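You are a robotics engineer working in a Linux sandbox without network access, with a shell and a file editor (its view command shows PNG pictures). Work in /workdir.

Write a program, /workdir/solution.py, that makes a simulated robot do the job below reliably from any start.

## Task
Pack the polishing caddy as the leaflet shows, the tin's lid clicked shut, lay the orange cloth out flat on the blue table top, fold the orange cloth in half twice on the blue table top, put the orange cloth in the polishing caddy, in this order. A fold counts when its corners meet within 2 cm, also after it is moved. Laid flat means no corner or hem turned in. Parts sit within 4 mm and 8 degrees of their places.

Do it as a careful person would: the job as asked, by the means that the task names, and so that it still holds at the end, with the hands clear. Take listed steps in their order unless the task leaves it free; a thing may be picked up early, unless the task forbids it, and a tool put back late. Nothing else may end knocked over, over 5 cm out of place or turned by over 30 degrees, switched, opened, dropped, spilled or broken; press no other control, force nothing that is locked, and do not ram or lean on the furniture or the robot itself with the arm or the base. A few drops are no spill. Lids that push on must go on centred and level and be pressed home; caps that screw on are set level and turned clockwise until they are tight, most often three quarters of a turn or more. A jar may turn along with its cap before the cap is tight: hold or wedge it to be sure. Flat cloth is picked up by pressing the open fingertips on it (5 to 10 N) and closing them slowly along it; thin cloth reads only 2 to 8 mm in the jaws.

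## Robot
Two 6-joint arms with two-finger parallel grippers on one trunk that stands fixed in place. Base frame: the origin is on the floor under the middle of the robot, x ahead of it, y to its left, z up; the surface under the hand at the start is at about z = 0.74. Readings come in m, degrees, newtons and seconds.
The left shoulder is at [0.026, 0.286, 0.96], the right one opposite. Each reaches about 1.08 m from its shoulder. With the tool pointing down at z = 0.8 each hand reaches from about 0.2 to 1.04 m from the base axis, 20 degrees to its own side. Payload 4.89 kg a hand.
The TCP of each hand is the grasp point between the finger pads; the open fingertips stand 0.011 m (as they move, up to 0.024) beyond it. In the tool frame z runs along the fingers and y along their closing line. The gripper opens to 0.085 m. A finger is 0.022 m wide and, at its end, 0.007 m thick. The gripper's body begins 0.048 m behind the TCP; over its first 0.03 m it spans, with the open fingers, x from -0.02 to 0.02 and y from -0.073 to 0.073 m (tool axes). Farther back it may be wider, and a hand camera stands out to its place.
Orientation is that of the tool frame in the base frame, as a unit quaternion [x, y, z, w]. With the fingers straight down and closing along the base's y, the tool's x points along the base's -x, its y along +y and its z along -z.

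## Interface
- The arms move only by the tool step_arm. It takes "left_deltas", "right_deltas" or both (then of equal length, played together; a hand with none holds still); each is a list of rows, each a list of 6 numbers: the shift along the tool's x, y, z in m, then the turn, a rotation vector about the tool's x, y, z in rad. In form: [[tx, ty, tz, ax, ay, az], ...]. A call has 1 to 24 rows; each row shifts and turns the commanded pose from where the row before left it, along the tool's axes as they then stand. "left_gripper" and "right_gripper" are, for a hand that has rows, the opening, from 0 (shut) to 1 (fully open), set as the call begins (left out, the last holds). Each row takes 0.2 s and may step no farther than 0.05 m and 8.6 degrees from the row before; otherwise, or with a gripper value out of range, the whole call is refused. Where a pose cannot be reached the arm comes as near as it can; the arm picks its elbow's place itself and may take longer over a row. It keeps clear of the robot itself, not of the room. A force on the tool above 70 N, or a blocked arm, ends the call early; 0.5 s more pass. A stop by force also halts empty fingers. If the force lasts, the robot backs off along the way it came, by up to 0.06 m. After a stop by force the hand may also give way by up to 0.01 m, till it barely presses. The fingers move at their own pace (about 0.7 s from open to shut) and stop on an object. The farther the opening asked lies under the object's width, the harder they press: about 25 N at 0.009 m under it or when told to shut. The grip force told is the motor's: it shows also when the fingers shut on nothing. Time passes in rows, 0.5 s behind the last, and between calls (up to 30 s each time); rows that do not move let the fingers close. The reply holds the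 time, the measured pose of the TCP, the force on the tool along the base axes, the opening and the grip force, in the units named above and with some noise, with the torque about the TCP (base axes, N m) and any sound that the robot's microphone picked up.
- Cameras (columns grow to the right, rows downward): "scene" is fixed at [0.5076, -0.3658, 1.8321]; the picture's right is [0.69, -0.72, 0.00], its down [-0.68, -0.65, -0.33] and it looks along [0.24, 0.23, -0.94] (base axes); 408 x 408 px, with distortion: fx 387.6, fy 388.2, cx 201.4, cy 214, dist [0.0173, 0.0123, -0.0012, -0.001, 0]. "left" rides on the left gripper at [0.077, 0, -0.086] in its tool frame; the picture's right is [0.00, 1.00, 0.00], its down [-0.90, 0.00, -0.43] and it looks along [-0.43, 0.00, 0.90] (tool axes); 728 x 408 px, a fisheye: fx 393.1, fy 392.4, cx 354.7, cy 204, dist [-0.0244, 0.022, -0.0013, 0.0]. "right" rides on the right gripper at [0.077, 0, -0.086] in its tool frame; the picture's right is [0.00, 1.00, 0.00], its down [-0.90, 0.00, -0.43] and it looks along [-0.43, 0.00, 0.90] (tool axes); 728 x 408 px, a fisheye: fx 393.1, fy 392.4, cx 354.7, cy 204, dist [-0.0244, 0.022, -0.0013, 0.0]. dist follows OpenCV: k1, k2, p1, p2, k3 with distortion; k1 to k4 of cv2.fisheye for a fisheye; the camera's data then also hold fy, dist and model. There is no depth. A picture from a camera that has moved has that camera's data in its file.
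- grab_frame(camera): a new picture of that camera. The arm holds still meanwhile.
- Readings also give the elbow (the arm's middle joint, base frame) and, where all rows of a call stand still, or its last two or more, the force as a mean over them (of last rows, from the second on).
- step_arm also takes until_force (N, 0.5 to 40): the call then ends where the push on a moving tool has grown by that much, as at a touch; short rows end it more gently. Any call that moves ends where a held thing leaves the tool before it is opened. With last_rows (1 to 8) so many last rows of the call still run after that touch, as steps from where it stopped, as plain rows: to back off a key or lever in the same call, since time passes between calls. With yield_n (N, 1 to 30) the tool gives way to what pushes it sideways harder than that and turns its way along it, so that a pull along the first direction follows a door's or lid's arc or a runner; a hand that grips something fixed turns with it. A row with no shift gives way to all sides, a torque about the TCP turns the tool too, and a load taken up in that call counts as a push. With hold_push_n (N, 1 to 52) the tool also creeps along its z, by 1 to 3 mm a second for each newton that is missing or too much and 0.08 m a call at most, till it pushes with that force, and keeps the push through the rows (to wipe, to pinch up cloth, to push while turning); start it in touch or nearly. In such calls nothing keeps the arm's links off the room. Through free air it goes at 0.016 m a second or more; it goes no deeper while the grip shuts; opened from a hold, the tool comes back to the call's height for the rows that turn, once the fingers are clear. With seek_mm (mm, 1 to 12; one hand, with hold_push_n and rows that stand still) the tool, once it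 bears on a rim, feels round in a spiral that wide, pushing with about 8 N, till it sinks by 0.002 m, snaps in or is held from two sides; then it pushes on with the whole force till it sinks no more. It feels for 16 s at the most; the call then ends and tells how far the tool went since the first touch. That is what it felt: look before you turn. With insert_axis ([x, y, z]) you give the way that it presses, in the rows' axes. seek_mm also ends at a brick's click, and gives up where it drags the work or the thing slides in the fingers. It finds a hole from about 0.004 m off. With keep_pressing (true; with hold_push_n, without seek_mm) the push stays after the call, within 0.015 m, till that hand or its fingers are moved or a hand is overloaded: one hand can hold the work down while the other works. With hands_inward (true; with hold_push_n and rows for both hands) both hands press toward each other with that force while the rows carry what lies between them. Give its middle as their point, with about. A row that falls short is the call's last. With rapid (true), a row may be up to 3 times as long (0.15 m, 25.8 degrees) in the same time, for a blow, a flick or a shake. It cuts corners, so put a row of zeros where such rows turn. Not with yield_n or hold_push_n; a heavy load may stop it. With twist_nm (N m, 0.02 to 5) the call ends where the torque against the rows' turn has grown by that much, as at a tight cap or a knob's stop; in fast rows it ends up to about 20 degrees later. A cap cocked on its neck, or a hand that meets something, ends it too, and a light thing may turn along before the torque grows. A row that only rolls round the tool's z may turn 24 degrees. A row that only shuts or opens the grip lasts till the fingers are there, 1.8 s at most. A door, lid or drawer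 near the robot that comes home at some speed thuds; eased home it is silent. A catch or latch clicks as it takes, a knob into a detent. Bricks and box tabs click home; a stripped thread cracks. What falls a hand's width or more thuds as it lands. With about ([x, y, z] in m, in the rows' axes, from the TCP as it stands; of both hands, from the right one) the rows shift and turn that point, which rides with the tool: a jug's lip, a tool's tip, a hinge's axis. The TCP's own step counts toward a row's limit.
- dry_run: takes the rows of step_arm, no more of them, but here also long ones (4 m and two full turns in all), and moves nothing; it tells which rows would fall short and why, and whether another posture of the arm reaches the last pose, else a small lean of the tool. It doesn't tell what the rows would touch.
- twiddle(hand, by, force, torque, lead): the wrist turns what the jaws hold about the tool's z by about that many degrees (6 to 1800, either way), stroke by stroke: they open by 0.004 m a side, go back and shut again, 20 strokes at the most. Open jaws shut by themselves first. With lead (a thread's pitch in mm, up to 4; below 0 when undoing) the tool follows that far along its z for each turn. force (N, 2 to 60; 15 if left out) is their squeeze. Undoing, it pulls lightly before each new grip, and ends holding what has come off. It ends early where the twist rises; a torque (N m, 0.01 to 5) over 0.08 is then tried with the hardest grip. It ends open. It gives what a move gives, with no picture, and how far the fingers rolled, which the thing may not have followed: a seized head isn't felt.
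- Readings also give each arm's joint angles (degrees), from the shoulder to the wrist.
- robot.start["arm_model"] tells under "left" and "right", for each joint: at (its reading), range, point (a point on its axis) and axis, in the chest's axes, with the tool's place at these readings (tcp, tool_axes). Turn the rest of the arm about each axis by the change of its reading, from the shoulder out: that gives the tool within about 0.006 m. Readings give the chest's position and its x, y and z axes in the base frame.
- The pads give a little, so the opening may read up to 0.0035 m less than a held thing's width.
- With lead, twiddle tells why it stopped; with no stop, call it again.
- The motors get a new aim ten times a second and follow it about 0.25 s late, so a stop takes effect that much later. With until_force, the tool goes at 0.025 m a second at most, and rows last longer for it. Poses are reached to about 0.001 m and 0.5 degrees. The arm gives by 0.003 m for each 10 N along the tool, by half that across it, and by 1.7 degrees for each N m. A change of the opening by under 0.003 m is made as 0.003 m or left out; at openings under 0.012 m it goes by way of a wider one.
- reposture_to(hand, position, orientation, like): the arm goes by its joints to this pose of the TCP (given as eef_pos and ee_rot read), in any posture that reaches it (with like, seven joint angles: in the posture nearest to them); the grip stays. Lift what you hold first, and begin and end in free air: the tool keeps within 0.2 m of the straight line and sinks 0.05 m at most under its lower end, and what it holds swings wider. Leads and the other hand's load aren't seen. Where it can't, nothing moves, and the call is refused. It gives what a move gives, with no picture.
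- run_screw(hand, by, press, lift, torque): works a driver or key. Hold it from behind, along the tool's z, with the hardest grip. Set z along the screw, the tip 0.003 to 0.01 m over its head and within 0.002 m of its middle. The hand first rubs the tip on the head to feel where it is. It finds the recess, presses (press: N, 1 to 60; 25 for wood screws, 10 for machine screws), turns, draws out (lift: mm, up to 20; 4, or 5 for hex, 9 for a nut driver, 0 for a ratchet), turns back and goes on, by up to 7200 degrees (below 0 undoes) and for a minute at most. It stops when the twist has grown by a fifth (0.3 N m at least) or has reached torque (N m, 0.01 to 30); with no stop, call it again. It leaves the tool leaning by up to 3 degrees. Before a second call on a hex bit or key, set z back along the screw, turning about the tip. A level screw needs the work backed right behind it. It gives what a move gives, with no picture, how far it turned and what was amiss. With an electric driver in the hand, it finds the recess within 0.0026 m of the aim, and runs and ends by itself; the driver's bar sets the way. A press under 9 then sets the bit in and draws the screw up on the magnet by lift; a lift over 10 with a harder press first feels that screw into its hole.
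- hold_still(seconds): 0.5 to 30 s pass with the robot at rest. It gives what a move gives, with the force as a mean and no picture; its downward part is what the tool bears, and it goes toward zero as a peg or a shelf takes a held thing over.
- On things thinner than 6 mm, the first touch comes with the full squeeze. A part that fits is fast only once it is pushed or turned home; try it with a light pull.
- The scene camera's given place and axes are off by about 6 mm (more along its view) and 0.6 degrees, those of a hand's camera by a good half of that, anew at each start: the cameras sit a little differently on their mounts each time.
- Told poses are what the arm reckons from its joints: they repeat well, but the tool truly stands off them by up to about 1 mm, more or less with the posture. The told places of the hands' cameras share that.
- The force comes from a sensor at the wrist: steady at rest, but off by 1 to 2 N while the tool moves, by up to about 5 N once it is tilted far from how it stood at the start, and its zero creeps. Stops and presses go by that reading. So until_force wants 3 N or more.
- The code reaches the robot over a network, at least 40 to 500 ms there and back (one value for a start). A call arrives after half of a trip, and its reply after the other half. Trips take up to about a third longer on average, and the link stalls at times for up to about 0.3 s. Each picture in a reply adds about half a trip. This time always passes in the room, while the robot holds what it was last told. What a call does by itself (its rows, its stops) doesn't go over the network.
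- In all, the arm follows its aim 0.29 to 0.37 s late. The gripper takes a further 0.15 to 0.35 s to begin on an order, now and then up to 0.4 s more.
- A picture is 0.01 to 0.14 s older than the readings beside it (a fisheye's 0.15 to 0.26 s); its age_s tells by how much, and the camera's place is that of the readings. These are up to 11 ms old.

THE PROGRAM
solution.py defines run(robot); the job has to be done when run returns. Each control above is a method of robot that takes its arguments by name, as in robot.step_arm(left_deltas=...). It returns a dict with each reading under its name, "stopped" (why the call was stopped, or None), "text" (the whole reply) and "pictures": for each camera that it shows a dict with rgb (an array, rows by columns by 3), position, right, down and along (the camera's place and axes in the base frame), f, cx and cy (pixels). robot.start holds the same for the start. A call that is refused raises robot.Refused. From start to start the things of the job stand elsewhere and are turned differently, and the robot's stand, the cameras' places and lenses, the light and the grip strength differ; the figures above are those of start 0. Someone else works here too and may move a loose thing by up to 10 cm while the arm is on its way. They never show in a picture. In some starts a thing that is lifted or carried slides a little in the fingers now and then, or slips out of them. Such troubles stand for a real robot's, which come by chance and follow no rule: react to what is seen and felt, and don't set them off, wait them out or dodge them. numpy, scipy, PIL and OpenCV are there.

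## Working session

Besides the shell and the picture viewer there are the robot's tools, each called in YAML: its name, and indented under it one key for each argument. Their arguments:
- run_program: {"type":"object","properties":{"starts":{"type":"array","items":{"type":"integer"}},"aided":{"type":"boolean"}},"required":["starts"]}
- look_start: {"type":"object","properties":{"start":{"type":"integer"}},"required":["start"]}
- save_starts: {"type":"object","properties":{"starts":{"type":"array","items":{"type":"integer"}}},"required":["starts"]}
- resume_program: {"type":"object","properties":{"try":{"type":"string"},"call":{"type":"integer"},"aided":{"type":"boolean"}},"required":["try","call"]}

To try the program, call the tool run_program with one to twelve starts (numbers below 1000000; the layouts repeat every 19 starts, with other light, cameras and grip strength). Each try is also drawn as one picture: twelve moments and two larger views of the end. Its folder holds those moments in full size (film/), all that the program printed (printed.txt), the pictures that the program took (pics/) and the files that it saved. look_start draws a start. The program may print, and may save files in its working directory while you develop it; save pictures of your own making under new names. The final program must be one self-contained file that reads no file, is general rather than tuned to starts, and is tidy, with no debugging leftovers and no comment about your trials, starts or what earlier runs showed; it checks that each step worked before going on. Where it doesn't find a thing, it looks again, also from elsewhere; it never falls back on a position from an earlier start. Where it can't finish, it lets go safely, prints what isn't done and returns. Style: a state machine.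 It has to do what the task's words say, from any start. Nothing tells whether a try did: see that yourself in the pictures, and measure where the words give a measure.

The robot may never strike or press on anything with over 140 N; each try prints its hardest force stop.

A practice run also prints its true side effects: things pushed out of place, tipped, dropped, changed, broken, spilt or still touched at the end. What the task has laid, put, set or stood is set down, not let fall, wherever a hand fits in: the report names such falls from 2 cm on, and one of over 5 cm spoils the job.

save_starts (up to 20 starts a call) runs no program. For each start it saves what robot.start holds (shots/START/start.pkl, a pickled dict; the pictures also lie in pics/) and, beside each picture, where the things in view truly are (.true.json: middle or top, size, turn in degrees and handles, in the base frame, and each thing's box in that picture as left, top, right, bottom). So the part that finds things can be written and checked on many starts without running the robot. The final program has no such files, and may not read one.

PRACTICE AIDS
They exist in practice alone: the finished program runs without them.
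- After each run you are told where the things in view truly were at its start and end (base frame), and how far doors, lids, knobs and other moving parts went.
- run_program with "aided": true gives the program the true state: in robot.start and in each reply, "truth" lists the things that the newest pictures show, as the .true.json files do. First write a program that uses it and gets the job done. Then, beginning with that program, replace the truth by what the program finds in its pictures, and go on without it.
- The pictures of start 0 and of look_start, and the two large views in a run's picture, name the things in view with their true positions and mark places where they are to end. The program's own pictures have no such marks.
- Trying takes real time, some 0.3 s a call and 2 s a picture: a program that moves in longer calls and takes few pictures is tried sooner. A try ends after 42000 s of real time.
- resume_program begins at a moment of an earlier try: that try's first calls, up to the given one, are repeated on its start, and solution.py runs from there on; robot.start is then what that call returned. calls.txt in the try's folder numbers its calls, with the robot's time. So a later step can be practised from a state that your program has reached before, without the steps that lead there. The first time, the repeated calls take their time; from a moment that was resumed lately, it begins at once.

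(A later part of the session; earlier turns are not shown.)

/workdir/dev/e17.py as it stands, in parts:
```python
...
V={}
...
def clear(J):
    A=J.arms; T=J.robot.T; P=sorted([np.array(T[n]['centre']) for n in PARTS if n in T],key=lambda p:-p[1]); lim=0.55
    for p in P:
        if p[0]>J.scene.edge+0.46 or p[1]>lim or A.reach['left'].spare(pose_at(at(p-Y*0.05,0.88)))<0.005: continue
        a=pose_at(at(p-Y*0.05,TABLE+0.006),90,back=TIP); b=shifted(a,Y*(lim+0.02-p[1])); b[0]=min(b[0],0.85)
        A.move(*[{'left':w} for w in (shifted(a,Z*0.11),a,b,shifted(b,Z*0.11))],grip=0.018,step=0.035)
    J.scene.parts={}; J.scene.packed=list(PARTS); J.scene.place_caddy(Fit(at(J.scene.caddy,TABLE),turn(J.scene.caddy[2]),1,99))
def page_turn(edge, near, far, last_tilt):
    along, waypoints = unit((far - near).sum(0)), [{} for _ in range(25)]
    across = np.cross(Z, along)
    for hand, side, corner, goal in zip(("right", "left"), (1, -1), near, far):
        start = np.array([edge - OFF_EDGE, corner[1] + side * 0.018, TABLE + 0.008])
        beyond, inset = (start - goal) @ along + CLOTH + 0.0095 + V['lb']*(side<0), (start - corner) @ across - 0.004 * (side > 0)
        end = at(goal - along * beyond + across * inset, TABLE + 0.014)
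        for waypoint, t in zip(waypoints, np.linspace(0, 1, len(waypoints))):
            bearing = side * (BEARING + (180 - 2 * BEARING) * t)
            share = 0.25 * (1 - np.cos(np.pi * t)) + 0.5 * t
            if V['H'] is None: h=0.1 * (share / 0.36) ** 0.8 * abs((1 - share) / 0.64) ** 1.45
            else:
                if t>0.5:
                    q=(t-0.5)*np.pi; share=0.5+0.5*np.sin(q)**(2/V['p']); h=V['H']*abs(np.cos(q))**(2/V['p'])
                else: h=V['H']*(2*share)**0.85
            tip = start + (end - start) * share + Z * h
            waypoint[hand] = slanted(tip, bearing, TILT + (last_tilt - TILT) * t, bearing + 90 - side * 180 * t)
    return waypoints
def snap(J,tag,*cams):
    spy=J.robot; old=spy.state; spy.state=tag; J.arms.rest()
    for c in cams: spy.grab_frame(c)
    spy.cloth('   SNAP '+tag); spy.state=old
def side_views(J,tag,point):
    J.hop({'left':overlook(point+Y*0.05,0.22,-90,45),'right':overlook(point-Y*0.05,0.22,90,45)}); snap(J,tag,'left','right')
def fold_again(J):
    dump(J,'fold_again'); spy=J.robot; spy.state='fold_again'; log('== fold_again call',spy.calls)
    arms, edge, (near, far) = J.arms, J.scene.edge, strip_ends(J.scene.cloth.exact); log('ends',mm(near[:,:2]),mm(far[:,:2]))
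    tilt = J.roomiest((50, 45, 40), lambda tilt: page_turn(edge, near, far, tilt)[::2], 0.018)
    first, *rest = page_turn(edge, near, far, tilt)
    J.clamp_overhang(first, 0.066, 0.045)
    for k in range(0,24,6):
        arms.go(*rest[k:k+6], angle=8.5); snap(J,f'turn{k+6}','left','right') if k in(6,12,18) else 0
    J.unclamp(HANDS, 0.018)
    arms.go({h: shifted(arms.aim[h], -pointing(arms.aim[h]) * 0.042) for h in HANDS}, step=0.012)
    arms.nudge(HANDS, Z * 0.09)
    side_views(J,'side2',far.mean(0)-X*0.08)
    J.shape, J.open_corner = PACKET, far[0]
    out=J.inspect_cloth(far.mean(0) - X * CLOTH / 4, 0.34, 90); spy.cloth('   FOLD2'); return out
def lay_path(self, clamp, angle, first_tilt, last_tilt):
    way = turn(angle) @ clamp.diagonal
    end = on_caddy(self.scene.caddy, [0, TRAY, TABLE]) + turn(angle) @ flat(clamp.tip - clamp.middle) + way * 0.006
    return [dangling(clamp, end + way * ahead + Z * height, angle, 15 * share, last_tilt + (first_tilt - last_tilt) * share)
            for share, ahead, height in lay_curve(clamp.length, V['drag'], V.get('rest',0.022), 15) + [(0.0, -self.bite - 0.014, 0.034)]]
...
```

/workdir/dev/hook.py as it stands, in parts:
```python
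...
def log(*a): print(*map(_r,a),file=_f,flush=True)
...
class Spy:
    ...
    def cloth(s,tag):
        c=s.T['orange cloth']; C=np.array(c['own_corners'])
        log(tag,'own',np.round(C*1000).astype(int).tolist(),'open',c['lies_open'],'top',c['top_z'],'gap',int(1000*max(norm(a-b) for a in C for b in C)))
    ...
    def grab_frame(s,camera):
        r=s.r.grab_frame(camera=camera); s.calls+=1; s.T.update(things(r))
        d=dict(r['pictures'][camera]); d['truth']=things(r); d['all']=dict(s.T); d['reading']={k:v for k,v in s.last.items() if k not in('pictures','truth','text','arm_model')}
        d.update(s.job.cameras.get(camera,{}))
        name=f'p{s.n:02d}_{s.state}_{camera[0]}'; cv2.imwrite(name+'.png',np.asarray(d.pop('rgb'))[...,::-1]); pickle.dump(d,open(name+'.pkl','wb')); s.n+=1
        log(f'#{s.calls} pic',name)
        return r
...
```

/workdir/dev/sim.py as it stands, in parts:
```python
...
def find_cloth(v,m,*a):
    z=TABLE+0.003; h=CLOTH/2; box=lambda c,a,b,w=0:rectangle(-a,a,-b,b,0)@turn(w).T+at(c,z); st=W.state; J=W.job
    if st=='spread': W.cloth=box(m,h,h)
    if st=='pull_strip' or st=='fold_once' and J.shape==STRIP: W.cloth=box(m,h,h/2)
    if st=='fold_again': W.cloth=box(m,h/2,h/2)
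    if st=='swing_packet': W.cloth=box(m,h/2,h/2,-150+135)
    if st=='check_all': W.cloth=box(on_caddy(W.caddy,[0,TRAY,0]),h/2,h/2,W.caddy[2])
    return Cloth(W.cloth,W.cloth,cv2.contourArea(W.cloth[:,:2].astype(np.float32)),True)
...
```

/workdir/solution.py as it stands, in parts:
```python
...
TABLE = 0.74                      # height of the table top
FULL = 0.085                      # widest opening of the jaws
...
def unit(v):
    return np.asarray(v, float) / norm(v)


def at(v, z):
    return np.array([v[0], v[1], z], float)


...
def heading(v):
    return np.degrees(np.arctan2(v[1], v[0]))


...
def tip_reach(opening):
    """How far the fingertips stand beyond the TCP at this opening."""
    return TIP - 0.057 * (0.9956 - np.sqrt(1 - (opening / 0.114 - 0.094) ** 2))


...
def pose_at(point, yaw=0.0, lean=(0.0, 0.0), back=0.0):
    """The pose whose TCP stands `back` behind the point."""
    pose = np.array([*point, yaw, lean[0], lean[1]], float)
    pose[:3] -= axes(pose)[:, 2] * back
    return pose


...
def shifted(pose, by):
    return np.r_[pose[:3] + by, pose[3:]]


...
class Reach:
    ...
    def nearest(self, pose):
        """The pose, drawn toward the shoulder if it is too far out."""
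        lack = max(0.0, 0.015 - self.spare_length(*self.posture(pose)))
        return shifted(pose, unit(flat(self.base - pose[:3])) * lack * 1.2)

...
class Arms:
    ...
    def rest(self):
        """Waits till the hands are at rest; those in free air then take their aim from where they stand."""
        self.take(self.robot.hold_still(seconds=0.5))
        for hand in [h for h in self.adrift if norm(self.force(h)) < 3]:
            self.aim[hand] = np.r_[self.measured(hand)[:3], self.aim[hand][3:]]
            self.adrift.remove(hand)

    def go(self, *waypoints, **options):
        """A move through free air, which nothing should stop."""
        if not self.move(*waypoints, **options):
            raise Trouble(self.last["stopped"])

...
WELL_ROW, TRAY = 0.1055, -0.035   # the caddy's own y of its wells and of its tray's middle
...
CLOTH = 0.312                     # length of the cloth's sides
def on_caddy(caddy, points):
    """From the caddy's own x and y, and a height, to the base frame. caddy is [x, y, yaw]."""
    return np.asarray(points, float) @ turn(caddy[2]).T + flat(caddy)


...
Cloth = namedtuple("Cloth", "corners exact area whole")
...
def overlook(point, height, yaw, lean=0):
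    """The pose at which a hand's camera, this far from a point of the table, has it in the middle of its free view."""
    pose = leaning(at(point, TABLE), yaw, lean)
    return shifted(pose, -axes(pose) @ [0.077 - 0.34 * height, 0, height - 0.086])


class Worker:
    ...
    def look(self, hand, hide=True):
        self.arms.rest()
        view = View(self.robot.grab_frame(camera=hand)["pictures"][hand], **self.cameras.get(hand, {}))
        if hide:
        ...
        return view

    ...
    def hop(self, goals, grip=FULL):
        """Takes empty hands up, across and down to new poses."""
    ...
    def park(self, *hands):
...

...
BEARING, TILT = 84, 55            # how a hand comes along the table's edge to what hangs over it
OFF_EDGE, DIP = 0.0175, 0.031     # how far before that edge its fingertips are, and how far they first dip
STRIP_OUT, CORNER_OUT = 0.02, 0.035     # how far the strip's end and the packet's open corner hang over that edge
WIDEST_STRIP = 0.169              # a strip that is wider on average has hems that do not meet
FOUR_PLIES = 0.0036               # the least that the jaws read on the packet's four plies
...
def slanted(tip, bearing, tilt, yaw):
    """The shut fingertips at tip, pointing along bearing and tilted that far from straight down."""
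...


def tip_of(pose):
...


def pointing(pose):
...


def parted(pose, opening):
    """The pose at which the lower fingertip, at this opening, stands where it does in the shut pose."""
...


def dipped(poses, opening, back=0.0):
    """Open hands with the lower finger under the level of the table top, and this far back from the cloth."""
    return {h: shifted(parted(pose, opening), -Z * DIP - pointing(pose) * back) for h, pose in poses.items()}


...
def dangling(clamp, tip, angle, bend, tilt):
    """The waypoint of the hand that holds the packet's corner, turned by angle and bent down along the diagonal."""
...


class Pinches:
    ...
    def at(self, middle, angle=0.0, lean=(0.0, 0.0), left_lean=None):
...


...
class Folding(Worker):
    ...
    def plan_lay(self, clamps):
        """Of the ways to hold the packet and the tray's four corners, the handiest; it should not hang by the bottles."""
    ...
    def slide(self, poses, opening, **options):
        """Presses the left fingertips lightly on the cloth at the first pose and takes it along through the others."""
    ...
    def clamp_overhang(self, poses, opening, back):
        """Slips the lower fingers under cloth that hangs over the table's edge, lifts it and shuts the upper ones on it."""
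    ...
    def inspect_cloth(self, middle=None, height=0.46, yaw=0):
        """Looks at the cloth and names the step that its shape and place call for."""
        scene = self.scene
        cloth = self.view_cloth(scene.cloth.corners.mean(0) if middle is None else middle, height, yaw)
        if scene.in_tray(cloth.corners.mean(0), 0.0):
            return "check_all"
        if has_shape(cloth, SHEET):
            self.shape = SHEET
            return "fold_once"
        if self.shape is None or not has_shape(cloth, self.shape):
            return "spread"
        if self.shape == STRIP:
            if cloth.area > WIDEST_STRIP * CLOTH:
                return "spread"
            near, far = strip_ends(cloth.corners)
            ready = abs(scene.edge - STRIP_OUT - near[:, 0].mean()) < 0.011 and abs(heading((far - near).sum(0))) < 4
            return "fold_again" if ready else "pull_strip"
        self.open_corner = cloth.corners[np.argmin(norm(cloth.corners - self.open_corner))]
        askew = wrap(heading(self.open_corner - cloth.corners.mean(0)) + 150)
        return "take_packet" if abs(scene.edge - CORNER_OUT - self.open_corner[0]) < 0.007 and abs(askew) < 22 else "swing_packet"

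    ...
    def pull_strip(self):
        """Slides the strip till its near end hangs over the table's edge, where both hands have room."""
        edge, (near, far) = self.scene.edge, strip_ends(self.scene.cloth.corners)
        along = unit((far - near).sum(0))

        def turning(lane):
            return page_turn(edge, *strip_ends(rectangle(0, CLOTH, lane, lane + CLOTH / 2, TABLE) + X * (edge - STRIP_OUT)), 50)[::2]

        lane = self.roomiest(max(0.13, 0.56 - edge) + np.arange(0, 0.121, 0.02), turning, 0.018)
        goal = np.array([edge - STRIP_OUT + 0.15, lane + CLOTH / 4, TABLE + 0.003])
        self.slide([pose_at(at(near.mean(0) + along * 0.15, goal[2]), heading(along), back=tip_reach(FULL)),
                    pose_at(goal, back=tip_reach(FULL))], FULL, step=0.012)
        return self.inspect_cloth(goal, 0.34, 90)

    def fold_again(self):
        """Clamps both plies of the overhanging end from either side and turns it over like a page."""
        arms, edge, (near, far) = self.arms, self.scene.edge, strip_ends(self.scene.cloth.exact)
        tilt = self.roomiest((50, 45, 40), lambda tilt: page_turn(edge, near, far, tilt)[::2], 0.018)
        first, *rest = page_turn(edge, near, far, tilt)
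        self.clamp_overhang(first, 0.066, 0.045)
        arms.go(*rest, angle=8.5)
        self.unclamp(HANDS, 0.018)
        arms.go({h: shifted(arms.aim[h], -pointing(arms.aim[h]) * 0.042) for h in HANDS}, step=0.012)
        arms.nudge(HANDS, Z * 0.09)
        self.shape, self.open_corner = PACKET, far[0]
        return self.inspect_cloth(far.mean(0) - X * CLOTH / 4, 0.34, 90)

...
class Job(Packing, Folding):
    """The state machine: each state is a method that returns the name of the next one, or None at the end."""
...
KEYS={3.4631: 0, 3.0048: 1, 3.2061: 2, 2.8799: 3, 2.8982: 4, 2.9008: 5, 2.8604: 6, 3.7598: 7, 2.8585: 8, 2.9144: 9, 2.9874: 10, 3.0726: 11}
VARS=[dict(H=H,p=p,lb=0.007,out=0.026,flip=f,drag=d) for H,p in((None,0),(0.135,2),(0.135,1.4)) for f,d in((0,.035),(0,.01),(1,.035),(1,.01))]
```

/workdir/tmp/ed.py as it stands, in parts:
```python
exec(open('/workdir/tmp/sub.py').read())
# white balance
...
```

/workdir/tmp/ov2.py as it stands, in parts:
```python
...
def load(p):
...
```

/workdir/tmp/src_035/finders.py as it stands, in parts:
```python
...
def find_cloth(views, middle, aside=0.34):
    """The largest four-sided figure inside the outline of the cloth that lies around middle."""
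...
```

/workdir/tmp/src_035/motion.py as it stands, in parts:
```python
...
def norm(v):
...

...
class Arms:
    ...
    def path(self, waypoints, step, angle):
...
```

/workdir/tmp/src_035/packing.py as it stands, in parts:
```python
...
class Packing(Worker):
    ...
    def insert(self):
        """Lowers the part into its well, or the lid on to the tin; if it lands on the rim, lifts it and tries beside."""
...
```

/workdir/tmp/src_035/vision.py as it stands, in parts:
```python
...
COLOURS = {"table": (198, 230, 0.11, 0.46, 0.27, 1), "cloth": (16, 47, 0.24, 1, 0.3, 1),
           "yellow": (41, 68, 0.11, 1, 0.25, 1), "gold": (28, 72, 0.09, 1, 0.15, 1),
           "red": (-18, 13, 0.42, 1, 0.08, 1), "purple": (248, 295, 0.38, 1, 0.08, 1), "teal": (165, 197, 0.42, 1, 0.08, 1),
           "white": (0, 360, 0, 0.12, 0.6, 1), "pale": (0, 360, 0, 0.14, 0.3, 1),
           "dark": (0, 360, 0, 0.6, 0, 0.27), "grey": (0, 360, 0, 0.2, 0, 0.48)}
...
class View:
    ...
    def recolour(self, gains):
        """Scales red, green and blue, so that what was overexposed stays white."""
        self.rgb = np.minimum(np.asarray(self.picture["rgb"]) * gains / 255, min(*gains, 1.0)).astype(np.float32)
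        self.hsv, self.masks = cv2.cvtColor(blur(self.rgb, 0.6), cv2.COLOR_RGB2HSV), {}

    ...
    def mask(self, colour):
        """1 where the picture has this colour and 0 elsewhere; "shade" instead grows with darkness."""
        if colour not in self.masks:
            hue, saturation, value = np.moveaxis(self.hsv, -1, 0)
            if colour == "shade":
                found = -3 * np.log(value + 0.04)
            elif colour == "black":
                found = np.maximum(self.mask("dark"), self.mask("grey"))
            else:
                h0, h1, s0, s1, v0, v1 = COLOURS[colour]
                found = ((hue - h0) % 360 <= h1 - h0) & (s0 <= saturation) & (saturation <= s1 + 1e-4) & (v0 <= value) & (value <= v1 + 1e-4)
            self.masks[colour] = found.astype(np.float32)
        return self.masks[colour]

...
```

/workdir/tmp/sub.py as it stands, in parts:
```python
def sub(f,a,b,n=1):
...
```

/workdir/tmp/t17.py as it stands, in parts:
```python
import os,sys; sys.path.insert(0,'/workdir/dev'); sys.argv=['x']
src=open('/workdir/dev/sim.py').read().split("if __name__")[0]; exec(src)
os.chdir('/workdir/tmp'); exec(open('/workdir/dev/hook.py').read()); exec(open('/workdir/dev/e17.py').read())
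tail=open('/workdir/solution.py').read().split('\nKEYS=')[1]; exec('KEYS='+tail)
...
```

View /workdir/tmp/m.png

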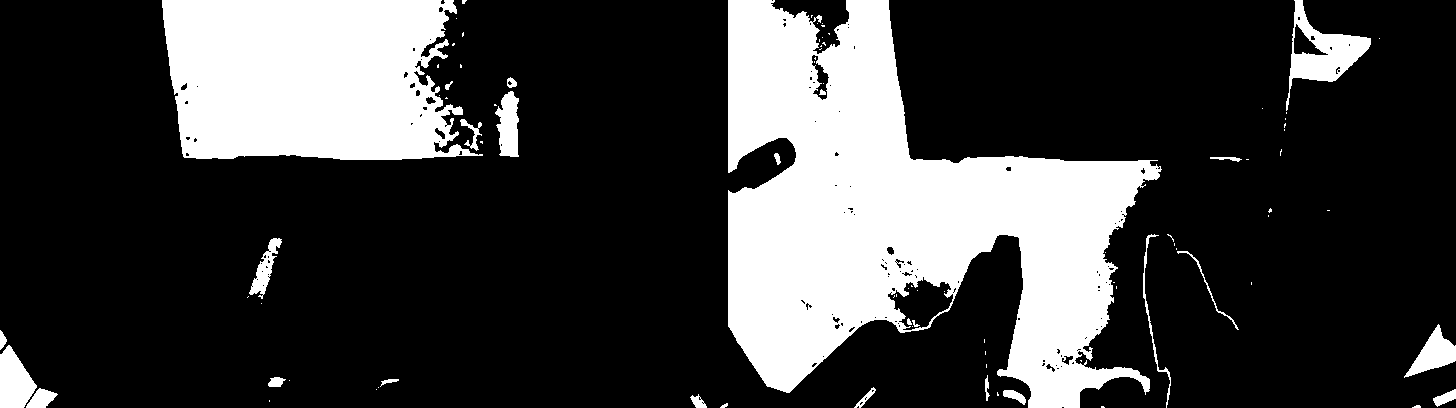

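```bash
cd /workdir && cat tmp/sub.py && python3 - <<'E'
exec(open('/workdir/tmp/sub.py').read())
sub('vision','''        self.rgb = np.minimum(np.asarray(self.picture["rgb"]) * gains / 255, min(*gains, 1.0)).astype(np.float32)
''','''        self.brightest = min(*gains, 1.0)
        self.rgb = np.minimum(np.asarray(self.picture["rgb"]) * gains / 255, self.brightest).astype(np.float32)
''')
sub('vision','''                h0, h1, s0, s1, v0, v1 = COLOURS[colour]
''','''                h0, h1, s0, s1, v0, v1 = COLOURS[colour]
                if colour == "cloth":     # orange turns yellow where it is overexposed
                    h1 = np.where(value > 0.98 * self.brightest, 64, h1)
''')
E
cat > an21.py <<'E'
"""overhang before the page turn and what came of it"""
import sys,glob,re,ast,numpy as np
for r in sys.argv[1:]:
  for f in sorted(glob.glob(f'runs/{r}_start*/log.txt')):
    L=open(f).read().split('\n'); k=[i for i,l in enumerate(L) if l.startswith('== fold_again')]
    if not k: continue
    k=k[0]; own=lambda l:np.array(ast.literal_eval(re.search(r'own (\[\[.*?\]\])',l)[1]))
    seen=[l for l in L[:k] if l.startswith('   seen')]; edge=float(re.search(r'edge ([\d.]+)',seen[-1])[1])*1000
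    S=np.array(ast.literal_eval(re.search(r'seen (\[\[.*?\]\])',seen[-1])[1])); S=S[np.argsort(S[:,0])]; N=S[:2][np.argsort(S[:2,1])]; F=S[2:][np.argsort(S[2:,1])]
    C=own([l for l in L[:k] if 'CLOTH own' in l][-1]); C0=own([l for l in L[:k] if 'CLOTH own' in l][-2]); o=np.argsort(C[:,0]); n,fa=o[:2],o[2:]
    after=own([l for l in L[k:] if 'CLOTH own' in l or 'FOLD2' in l][0])
    ln=np.linalg.norm(C0[n].mean(0)-C0[fa].mean(0))
    print(f[5:-8].replace('_start','/').ljust(8),'len %.0f'%ln,'over %.0f'%(edge-C[fa,0].mean()+ln),'seen near',(edge-N[:,0]).round().astype(int),'far',(edge+312-F[:,0]).round().astype(int),'z',C[n,2],'| top-bottom',(after[n].mean(0)-after[fa].mean(0))[:2].round(),'moved',(after[fa].mean(0)-C[fa].mean(0))[:2].round())
E
python3 an21.py 033 034 036; python3 - <<'E'
import sys; sys.path.insert(0,'tmp'); from ov2 import *
d,v=load('runs/036_start16/p13_fold_once_l.pkl'); print(S.find_cloth([v],np.array([.645,.238,.743])).exact)
E
```

```text
def sub(f,a,b,n=1):
    f='/workdir/'+(f if '/' in f else f'src/{f}.py'); s=open(f).read(); assert s.count(a)>=1,(f,a); open(f,'w').write(s.replace(a,b) if n==0 else s.replace(a,b,n))
033/100  len 318 over 28 seen near [15 19] far [16  9] z [735 731] | top-bottom [2. 0.] moved [-0. -4.]
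033/102  len 318 over 26 seen near [13 10] far [19 12] z [733 730] | top-bottom [-4.  0.] moved [-2. -6.]
033/106  len 318 over 24 seen near [20 18] far [20  5] z [746 736] | top-bottom [-3. -3.] moved [ 8. -3.]
033/109  len 317 over 23 seen near [13 18] far [24 13] z [733 741] | top-bottom [-6. -8.] moved [31. 39.]
033/114  len 318 over 26 seen near [15 21] far [17  9] z [731 737] | top-bottom [ 5. -2.] moved [ 1. -6.]
033/115  len 319 over 27 seen near [16 19] far [16 13] z [725 740] | top-bottom [ 1. -6.] moved [20.  2.]
033/83   len 317 over 23 seen near [13 18] far [21  3] z [737 735] | top-bottom [-6.  0.] moved [12. -5.]
033/96   len 318 over 13 seen near [14 24] far [8 9] z [745 741] | top-bottom [-69.  52.] moved [ 4. -4.]
033/97   len 318 over 24 seen near [17 18] far [21  9] z [735 738] | top-bottom [-2. -0.] moved [-5. -5.]
033/98   len 317 over 24 seen near [16  6] far [18  6] z [733 747] | top-bottom [ 2. -0.] moved [38. 40.]
033/99   len 317 over 21 seen near [15 15] far [17  8] z [746 738] | top-bottom [-6. -2.] moved [18. -3.]
034/101  len 317 over 25 seen near [23 17] far [20  6] z [746 735] | top-bottom [1. 0.] moved [-2. -8.]
034/103  len 318 over 25 seen near [18 18] far [18  6] z [732 737] | top-bottom [4. 6.] moved [-6. -8.]
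034/104  len 317 over 26 seen near [15 21] far [20 12] z [734 729] | top-bottom [ 0. -2.] moved [-4. -2.]
034/105  len 319 over 26 seen near [17 23] far [21  6] z [736 731] | top-bottom [-3.  1.] moved [ 1. -6.]
034/107  len 317 over 28 seen near [16 19] far [24  9] z [732 728] | top-bottom [-0.  4.] moved [-2. -8.]
034/108  len 318 over 25 seen near [14 20] far [18  8] z [738 733] | top-bottom [4. 6.] moved [-2. -8.]
034/110  len 317 over 28 seen near [15 16] far [24  7] z [733 729] | top-bottom [1. 6.] moved [-0. -7.]
034/112  len 318 over 25 seen near [19 19] far [19  7] z [745 734] | top-bottom [-4.  0.] moved [10. -5.]
034/116  len 318 over 27 seen near [18 19] far [21  9] z [737 733] | top-bottom [5. 4.] moved [-1. -8.]
034/117  len 319 over 25 seen near [13 16] far [18  6] z [738 734] | top-bottom [-4. -2.] moved [12. -4.]
034/94   len 317 over 22 seen near [12 14] far [18  3] z [739 735] | top-bottom [-4.  5.] moved [10. -4.]
034/96   len 317 over 23 seen near [15 20] far [21  6] z [737 734] | top-bottom [ 2. -1.] moved [ 3. -5.]
036/111  len 307 over 18 seen near [19 25] far [36  9] z [732 742] | top-bottom [-68.  38.] moved [-2. -3.]
036/130  len 319 over 32 seen near [ 9 22] far [27 13] z [720 718] | top-bottom [-1. 10.] moved [-2. -0.]
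036/149  len 318 over 31 seen near [15 20] far [26 12] z [728 724] | top-bottom [11. -7.] moved [ 2. -0.]
036/168  len 318 over 29 seen near [17 24] far [26  9] z [730 727] | top-bottom [ 6. -2.] moved [ 1. -0.]
036/187  len 318 over 32 seen near [14 24] far [27 14] z [725 722] | top-bottom [ 2. -2.] moved [1. 0.]
036/206  len 318 over 29 seen near [15 21] far [24 10] z [730 727] | top-bottom [ 2. -3.] moved [1. 0.]
036/225  len 310 over 18 seen near [24 18] far [29  9] z [732 742] | top-bottom [-17.  -5.] moved [-5. -4.]
036/35   len 320 over 34 seen near [14 24] far [27 14] z [724 721] | top-bottom [-7. -0.] moved [ 1. -4.]
036/54   len 318 over 30 seen near [15 26] far [27 11] z [731 726] | top-bottom [10. -6.] moved [ 1. -0.]
036/73   len 318 over 33 seen near [13 25] far [27 15] z [723 721] | top-bottom [-5.  2.] moved [ 1. -4.]
036/92   len 318 over 33 seen near [12 22] far [30 13] z [719 722] | top-bottom [ 1. -4.] moved [-0.  0.]
[[0.79529246 0.24166797 0.743     ]
 [0.4950481  0.23619128 0.743     ]
 [0.49442587 0.10441267 0.743     ]
 [0.80127188 0.10146097 0.743     ]]
```

```bash
cd /workdir && cat > an22.py <<'E'
"""corner offsets (relative to D, in the packet's own axes at the clamp) through take and lay"""
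import sys,glob,re,ast,numpy as np
own=lambda l:np.array(ast.literal_eval(re.search(r'own (\[\[.*?\]\])',l)[1]))
gap=lambda C:int(max(np.linalg.norm(a-b) for a in C for b in C))
for r in sys.argv[1:]:
  for f in sorted(glob.glob(f'runs/{r}_start*/log.txt')):
    L=open(f).read().split('\n'); k=[i for i,l in enumerate(L) if l.startswith('== take_packet')]
    if not k: continue
    k=k[-1]; C=[]
    for i in range(k,len(L)):
        if L[i].startswith('== carry'): break
        if L[i].startswith('  c own'): C.append((L[i-1].split()[2],own(L[i])))
    c=[x for w,x in C if w=='clamp_overhang']; b=[x for w,x in C if w=='hop'][-1]
    e=own([l for l in L if 'CLOTH own' in l or 'END own' in l][-1])
    print(f[5:-8].replace('_start','/').ljust(8),'z',b[:,2],'pushed y',(c[0]-b)[:,1],'raised',(c[1]-b)[:,1],'shut',(c[-1]-b)[:,1],'x',(c[-1]-b)[:,0],'gaps',gap(b),gap(c[0]),gap(c[1]),gap(c[-1]),gap(C[-1][1]),'end',gap(e))
E
python3 an22.py 033 034 036
```

```text
033/100  z [739 736 734 735] pushed y [2 2 6 4] raised [10  9  8  8] shut [6 6 5 6] x [5 5 5 4] gaps 8 14 10 9 9 end 7
033/102  z [738 735 731 732] pushed y [0 0 0 0] raised [6 6 6 5] shut [3 2 3 5] x [0 1 2 1] gaps 9 9 7 6 7 end 11
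033/106  z [738 731 730 730] pushed y [1 1 2 7] raised [7 7 8 7] shut [1 2 4 3] x [3 3 4 2] gaps 11 19 9 8 9 end 12
033/109  z [727 724 726 720] pushed y [ 0  1  0 11] raised [ 7  7  8 12] shut [0 1 3 5] x [-2 -4  1 -3] gaps 16 25 29 17 17 end 21
033/114  z [740 737 736 736] pushed y [0 0 0 0] raised [9 7 6 5] shut [4 3 3 4] x [3 2 2 1] gaps 10 10 12 12 11 end 16
033/115  z [733 729 732 730] pushed y [0 0 2 0] raised [5 6 5 4] shut [2 4 5 4] x [0 0 2 0] gaps 14 13 15 15 15 end 17
033/83   z [745 737 735 735] pushed y [0 1 0 1] raised [6 8 7 6] shut [1 5 3 5] x [2 3 3 4] gaps 16 15 13 10 11 end 12
033/96   z [718 733 738 751] pushed y [22  1  1  0] raised [4 9 7 0] shut [5 4 3 0] x [-4  2  4 -1] gaps 168 167 164 163 272 end 264
033/97   z [740 737 735 735] pushed y [1 1 2 3] raised [9 8 8 7] shut [3 3 4 7] x [3 4 5 4] gaps 7 9 9 9 9 end 6
033/98   z [733 731 732 727] pushed y [3 2 8 6] raised [10  8 10 12] shut [4 4 8 7] x [3 3 5 1] gaps 12 19 15 15 16 end 13
033/99   z [741 738 736 735] pushed y [2 2 7 5] raised [7 8 8 7] shut [2 5 5 5] x [3 4 5 5] gaps 12 19 10 9 9 end 11
034/101  z [742 738 735 736] pushed y [1 1 5 3] raised [9 9 9 8] shut [5 5 5 8] x [4 4 5 3] gaps 9 13 9 9 9 end 8
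034/103  z [745 741 740 738] pushed y [1 0 1 2] raised [8 7 8 7] shut [5 5 4 7] x [8 6 7 5] gaps 12 11 10 12 13 end 13
034/104  z [733 730 728 730] pushed y [3 2 3 7] raised [10  9 10  9] shut [ 7  6  8 10] x [3 4 3 2] gaps 7 20 9 10 8 end 7
034/105  z [742 740 736 736] pushed y [0 0 0 0] raised [6 7 8 5] shut [2 3 4 5] x [5 5 5 4] gaps 10 10 9 10 9 end 13
034/107  z [740 736 732 733] pushed y [1 0 0 2] raised [7 6 6 6] shut [4 4 4 6] x [3 2 2 2] gaps 10 10 7 8 8 end 12
034/108  z [740 739 735 735] pushed y [1 1 1 3] raised [8 7 7 7] shut [2 3 2 5] x [8 8 7 4] gaps 11 11 10 11 11 end 15
034/110  z [740 737 733 734] pushed y [0 0 0 0] raised [5 5 5 4] shut [2 2 2 3] x [0 1 2 1] gaps 13 13 11 10 11 end 14
034/112  z [749 738 736 736] pushed y [0 0 0 0] raised [4 5 6 3] shut [0 1 3 3] x [0 1 2 1] gaps 16 16 10 9 8 end 8
034/116  z [742 740 738 738] pushed y [0 0 0 0] raised [ 9 10  9  7] shut [4 5 4 6] x [6 5 4 3] gaps 11 11 11 13 13 end 16
034/117  z [739 735 733 734] pushed y [0 1 1 3] raised [7 7 8 7] shut [2 4 5 7] x [2 4 4 3] gaps 9 12 9 9 8 end 10
034/94   z [746 737 734 735] pushed y [0 0 0 0] raised [6 7 6 4] shut [1 2 2 3] x [4 3 2 2] gaps 12 12 8 8 9 end 9
034/96   z [735 733 731 732] pushed y [1 1 5 4] raised [7 7 6 6] shut [3 4 4 6] x [2 2 3 2] gaps 8 14 10 10 9 end 7
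036/111  z [1021  776  752 1019] pushed y [-60  24 -56 -58] raised [-53  24 -55 -55] shut [-56  24 -55 -55] x [-127 -121  -16 -127] gaps 281 163 156 159 281 end 162
036/130  z [1021 1027 1017 1016] pushed y [-76 -76 -74 -78] raised [-64 -67 -70 -74] shut [-73 -75 -71 -73] x [-129 -141 -157 -146] gaps 18 21 22 18 18 end 22
036/149  z [1024 1013  741  744] pushed y [ -55  -68 -118 -128] raised [ -62  -70 -117 -127] shut [ -65  -64 -114 -126] x [-152 -159  -65  -74] gaps 301 17 24 38 301 end 313
036/168  z [1021 1013 1009 1006] pushed y [-77 -78 -79 -79] raised [-72 -78 -76 -77] shut [-80 -79 -78 -77] x [-120 -118 -117 -117] gaps 18 14 21 20 18 end 15
036/187  z [1020 1028 1012 1007] pushed y [-82 -74 -81 -81] raised [-79 -81 -78 -79] shut [-81 -82 -81 -79] x [-114 -116 -112 -111] gaps 29 15 26 29 29 end 19
036/206  z [1023 1027 1013 1011] pushed y [-79 -75 -80 -83] raised [-73 -75 -77 -81] shut [-80 -83 -79 -82] x [-118 -128 -136 -122] gaps 23 16 21 23 23 end 39
036/225  z [1024 1001 1029 1019] pushed y [-69 -69 -85 -73] raised [-71 -64 -82 -74] shut [-65 -67 -78 -71] x [-183 -134 -103 -181] gaps 46 45 45 44 46 end 43
036/35   z [1020 1021 1024 1018] pushed y [-70 -69 -72 -68] raised [-64 -63 -66 -67] shut [-66 -66 -66 -65] x [-124 -123 -124 -123] gaps 9 16 9 9 9 end 10
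036/54   z [1025 1028 1020 1018] pushed y [-64 -63 -64 -66] raised [-56 -56 -59 -62] shut [-60 -61 -62 -63] x [-140 -149 -142 -134] gaps 15 17 18 19 15 end 27
036/73   z [1019 1022 1026 1023] pushed y [-64 -64 -67 -67] raised [-59 -59 -62 -64] shut [-63 -64 -65 -66] x [-118 -129 -134 -127] gaps 11 11 8 8 11 end 17
036/92   z [1006 1017 1022 1017] pushed y [-63 -72 -75 -75] raised [-65 -68 -71 -72] shut [-67 -70 -70 -70] x [-120 -123 -124 -123] gaps 40 41 44 41 40 end 34
```

```bash
cd /workdir && python3 - <<'E'
exec(open('/workdir/tmp/sub.py').read())
sub('folding','''OFF_EDGE, DIP = 0.0175, 0.031     # how far before that edge its fingertips are, and how far they first dip
STRIP_OUT, CORNER_OUT = 0.02, 0.035     # how far the strip's end and the packet's open corner hang over that edge
''','''OFF_EDGE = 0.0175                 # how far before that edge its fingertips are
STRIP_OUT, CORNER_OUT = 0.024, 0.035    # how far the strip's end and the packet's open corner hang over that edge
STRIP_LENGTH = 0.319              # the strip is longer than the sheet, as the first fold draws it smooth
''')
sub('folding','''    """Open hands with the lower finger under the level of the table top, and this far back from the cloth."""
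    return {h: shifted(parted(pose, opening), -Z * DIP - pointing(pose) * back) for h, pose in poses.items()}
''','''    """Open hands with the upper finger just over the cloth, the lower one far under it, and this far back from it."""
    dip = opening * np.sin(np.radians(TILT)) - 0.024
    return {h: shifted(parted(pose, opening), -Z * dip - pointing(pose) * back) for h, pose in poses.items()}
''')
sub('folding','''            ready = abs(scene.edge - STRIP_OUT - near[:, 0].mean()) < 0.011 and abs(heading((far - near).sum(0))) < 4
            return "fold_again" if ready else "pull_strip"
''','''            overhang, askew = scene.edge + STRIP_LENGTH - far[:, 0].mean(), heading((far - near).sum(0))
            return "fold_again" if abs(overhang - STRIP_OUT) < 0.007 and abs(askew) < 4 else "pull_strip"
''')
sub('folding','''        goal = np.array([edge - STRIP_OUT + 0.15, lane + CLOTH / 4, TABLE + 0.003])
        self.slide([pose_at(at(near.mean(0) + along * 0.15, goal[2]), heading(along), back=tip_reach(FULL)),
''','''        goal = np.array([edge - STRIP_OUT + 0.15, lane + CLOTH / 4, TABLE + 0.003])
        self.slide([pose_at(at(far.mean(0) - along * (STRIP_LENGTH - 0.15), goal[2]), heading(along), back=tip_reach(FULL)),
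''')
sub('folding','self.clamp_overhang(first, 0.066, 0.045)','self.clamp_overhang(first, 0.076, 0.05)')
E
grep -n "DIP" src/*.py
python3 - <<'E'
import re
s=open('/workdir/dev/e17.py').read()
head=s[:s.index('def page_turn')]
new=head+'''
def page_turn(edge, near, far, last_tilt):
    along, waypoints = unit((far - near).sum(0)), [{} for _ in range(25)]
    across = np.cross(Z, along)
    for hand, side, corner, goal, H in zip(("right", "left"), (1, -1), near, far, V['H']):
        start = np.array([edge - OFF_EDGE, corner[1] + side * 0.018, TABLE + 0.008])
        beyond, inset = (start - goal) @ along + CLOTH + 0.0095 + V['lb']*(side<0) + V.get('rb',0)*(side>0), (start - corner) @ across - 0.004 * (side > 0)
        end = at(goal - along * beyond + across * inset, TABLE + 0.014)
        for waypoint, t in zip(waypoints, np.linspace(0, 1, len(waypoints))):
            bearing = side * (BEARING + (180 - 2 * BEARING) * t)
            share = 0.25 * (1 - np.cos(np.pi * t)) + 0.5 * t
            rise = np.interp(share, [0, .1, .25, .5, .65, .8, .92, 1], [0, .255, .555, 1, .865, .62, .335, 0])
            tip = start + (end - start) * share + (Z * H + across*side*0.002) * rise
            waypoint[hand] = slanted(tip, bearing, TILT + (last_tilt - TILT) * t, bearing + 90 - side * 180 * t)
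    return waypoints
def snap(J,tag,*cams):
    spy=J.robot; old=spy.state; spy.state=tag; J.arms.rest()
    for c in cams: spy.grab_frame(c)
    spy.cloth('   SNAP '+tag); spy.state=old
def end(J):
    J.park('left'); J.hop({"right": overlook(on_caddy(J.scene.caddy,[0,TRAY,TABLE]), 0.26, 0)}); snap(J,'end','right'); J.robot.cloth('   END')
Job.check_all=end
def carry_packet(self):
    arms, scene, clamp = self.arms, self.scene, self.clamp
    plan = self.plan_lay([clamp]); log('== carry_packet')
    angle, tilt, z = plan[1] - self.angle, plan[2], TABLE + clamp.length + 0.13
    start, end = at(tip_of(arms.aim["right"]), z), at(tip_of(self.lay_path(*plan)[0]["right"]), z)
    middle = np.minimum((start + end) / 2, [0.68, 1, 2])
    way = [dangling(clamp, (1 - t) ** 2 * start + 2 * t * (1 - t) * middle + t * t * (end + unit(middle - end) * 0.03),
                    self.angle + angle * t, 15, TILT + (tilt - TILT) * t - 25 * np.sin(np.pi * t) * (abs(angle) > 100))
           for t in np.linspace(0, 1, 12)]
    arms.go(*[{"right": arms.reach["right"].nearest(waypoint["right"])} for waypoint in way])
    self.angle=plan[1]; self.look('right'); return 'lay_packet'
Job.carry_packet=carry_packet
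def play(J,state):
    for _ in range(11):
        state=getattr(J,state)()
        if state is None or state=='spread' and J.spreads: break
def run(robot):
    k=KEYS[round(float(robot.start['pictures']['scene']['position'].sum()),4)]; V.update(VARS[k]); log('VAR',V); globals().update(V.get('G',{}))
    spy=Spy(robot); J=spy.job=Job(spy); S=J.scene
    J.cameras={h:{a:np.array(b) for a,b in c.items()} for h,c in CAMS[k].items()}; S.edge=0.46; S.caddy=np.array([0.789,-0.351,21.]); S.leaflet=np.array(LEAFLET)
    C=np.array(spy.T['orange cloth']['corners']); S.cloth=Cloth(C,C,.06,True)
    clear(J); play(J,'inspect_cloth')
'''
open('/workdir/dev/e18.py','w').write(new)
open('/workdir/tmp/mk18.py','w').write('''import sys,pickle,glob,numpy as np
S=[16,35,54,73,92,111,130,149,168,187,206,225]
K={round(float(pickle.load(open(f'shots/{s}/start.pkl','rb'))['pictures']['scene']['position'].sum()),4):i for i,s in enumerate(S)}
CAMS=[{h:{a:pickle.load(open(glob.glob(f'runs/036_start{s}/p1[23]_fold_once_{h[0]}.pkl')[0],'rb'))[a].tolist() for a in('mount','gains')} for h in('left','right')} for s in S]
L=np.round(pickle.load(open('runs/036_start35/state_fold_again_93.pkl','rb'))['leaflet'],3).tolist()
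s=''.join(open(f'src/{f}.py').read() for f in 'motion pack vision finders scene packing folding job'.split())
open('solution.py','w').write(s+open('dev/hook.py').read()+open(sys.argv[1]).read()+f'\\nKEYS={K}\\nCAMS={CAMS}\\nLEAFLET={L}\\nVARS={sys.argv[2]}\\n')
''')
E
python3 tmp/mk18.py dev/e18.py "[dict(H=H,lb=0.007) for H in((.100,.135),(.115,.135),(.100,.120),(.117,.117)) for _ in range(3)]"
sed -i "s#dev/e17.py#dev/'+EXP+'.py#; s#sys.argv=\['x'\]#EXP=(sys.argv+['e17'])[1]; sys.argv=['x']#" tmp/t17.py; sed -i "s#box(m,h,h/2)#box(m,h+.0035,h/2)+X*.0095*(st=='pull_strip')#" dev/sim.py; python3 tmp/t17.py e18; grep -E "^==|margin" tmp/log.txt | tr '\n' ' '; rm -f tmp/p[0-9][0-9]_* tmp/state_*
```

```text
16 {'H': (0.1, 0.135), 'lb': 0.007} 234.6 (np.float64(0.049), 'fold_again', 'left')
168 {'H': (0.1, 0.12), 'lb': 0.007} 234.00000000000003 (np.float64(0.041), 'fold_again', 'left')
225 {'H': (0.117, 0.117), 'lb': 0.007} 234.79999999999998 (np.float64(0.049), 'fold_again', 'left')
130 {'H': (0.1, 0.12), 'lb': 0.007} 234.2 (np.float64(0.049), 'fold_again', 'left')
== inspect_cloth  call 8 == spread  call 13 == fold_once  call 31 == pull_strip  call 56    . margin 0.0119    . margin 0.0093    . margin 0.0243 == fold_again  call 68    . margin 0.0236 == swing_packet  call 87 == take_packet  call 99    . margin 0.0121    . margin 0.0335    . margin 0.0121 == carry_packet == lay_packet  call 113    . margin 0.0121 == inspect_cloth  call 8 == spread  call 13 == fold_once  call 31 == pull_strip  call 56    . margin 0.0121 == fold_again  call 68    . margin 0.0127 == swing_packet  call 87 == take_packet  call 99    . margin 0.0121    . margin 0.037    . margin 0.0121 == carry_packet == lay_packet  call 113    . margin 0.0121 == inspect_cloth  call 8 == spread  call 13 == fold_once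  call 31 == pull_strip  call 56    . margin 0.0119    . margin 0.0093    . margin 0.0242 == fold_again  call 68    . margin 0.0235 == swing_packet  call 87 == take_packet  call 99    . margin 0.0121    . margin 0.0334    . margin 0.0121 == carry_packet == lay_packet  call 113    . margin 0.0121 == inspect_cloth  call 8 == spread  call 13 == fold_once  call 31 == pull_strip  call 56    . margin 0.0119    . margin 0.0093    . margin 0.0242 == fold_again  call 68    . margin 0.0235 == swing_packet  call 87 == take_packet  call 99    . margin 0.0121    . margin 0.0334    . margin 0.0121 == carry_packet == lay_packet  call 113    . margin 0.0121 
```

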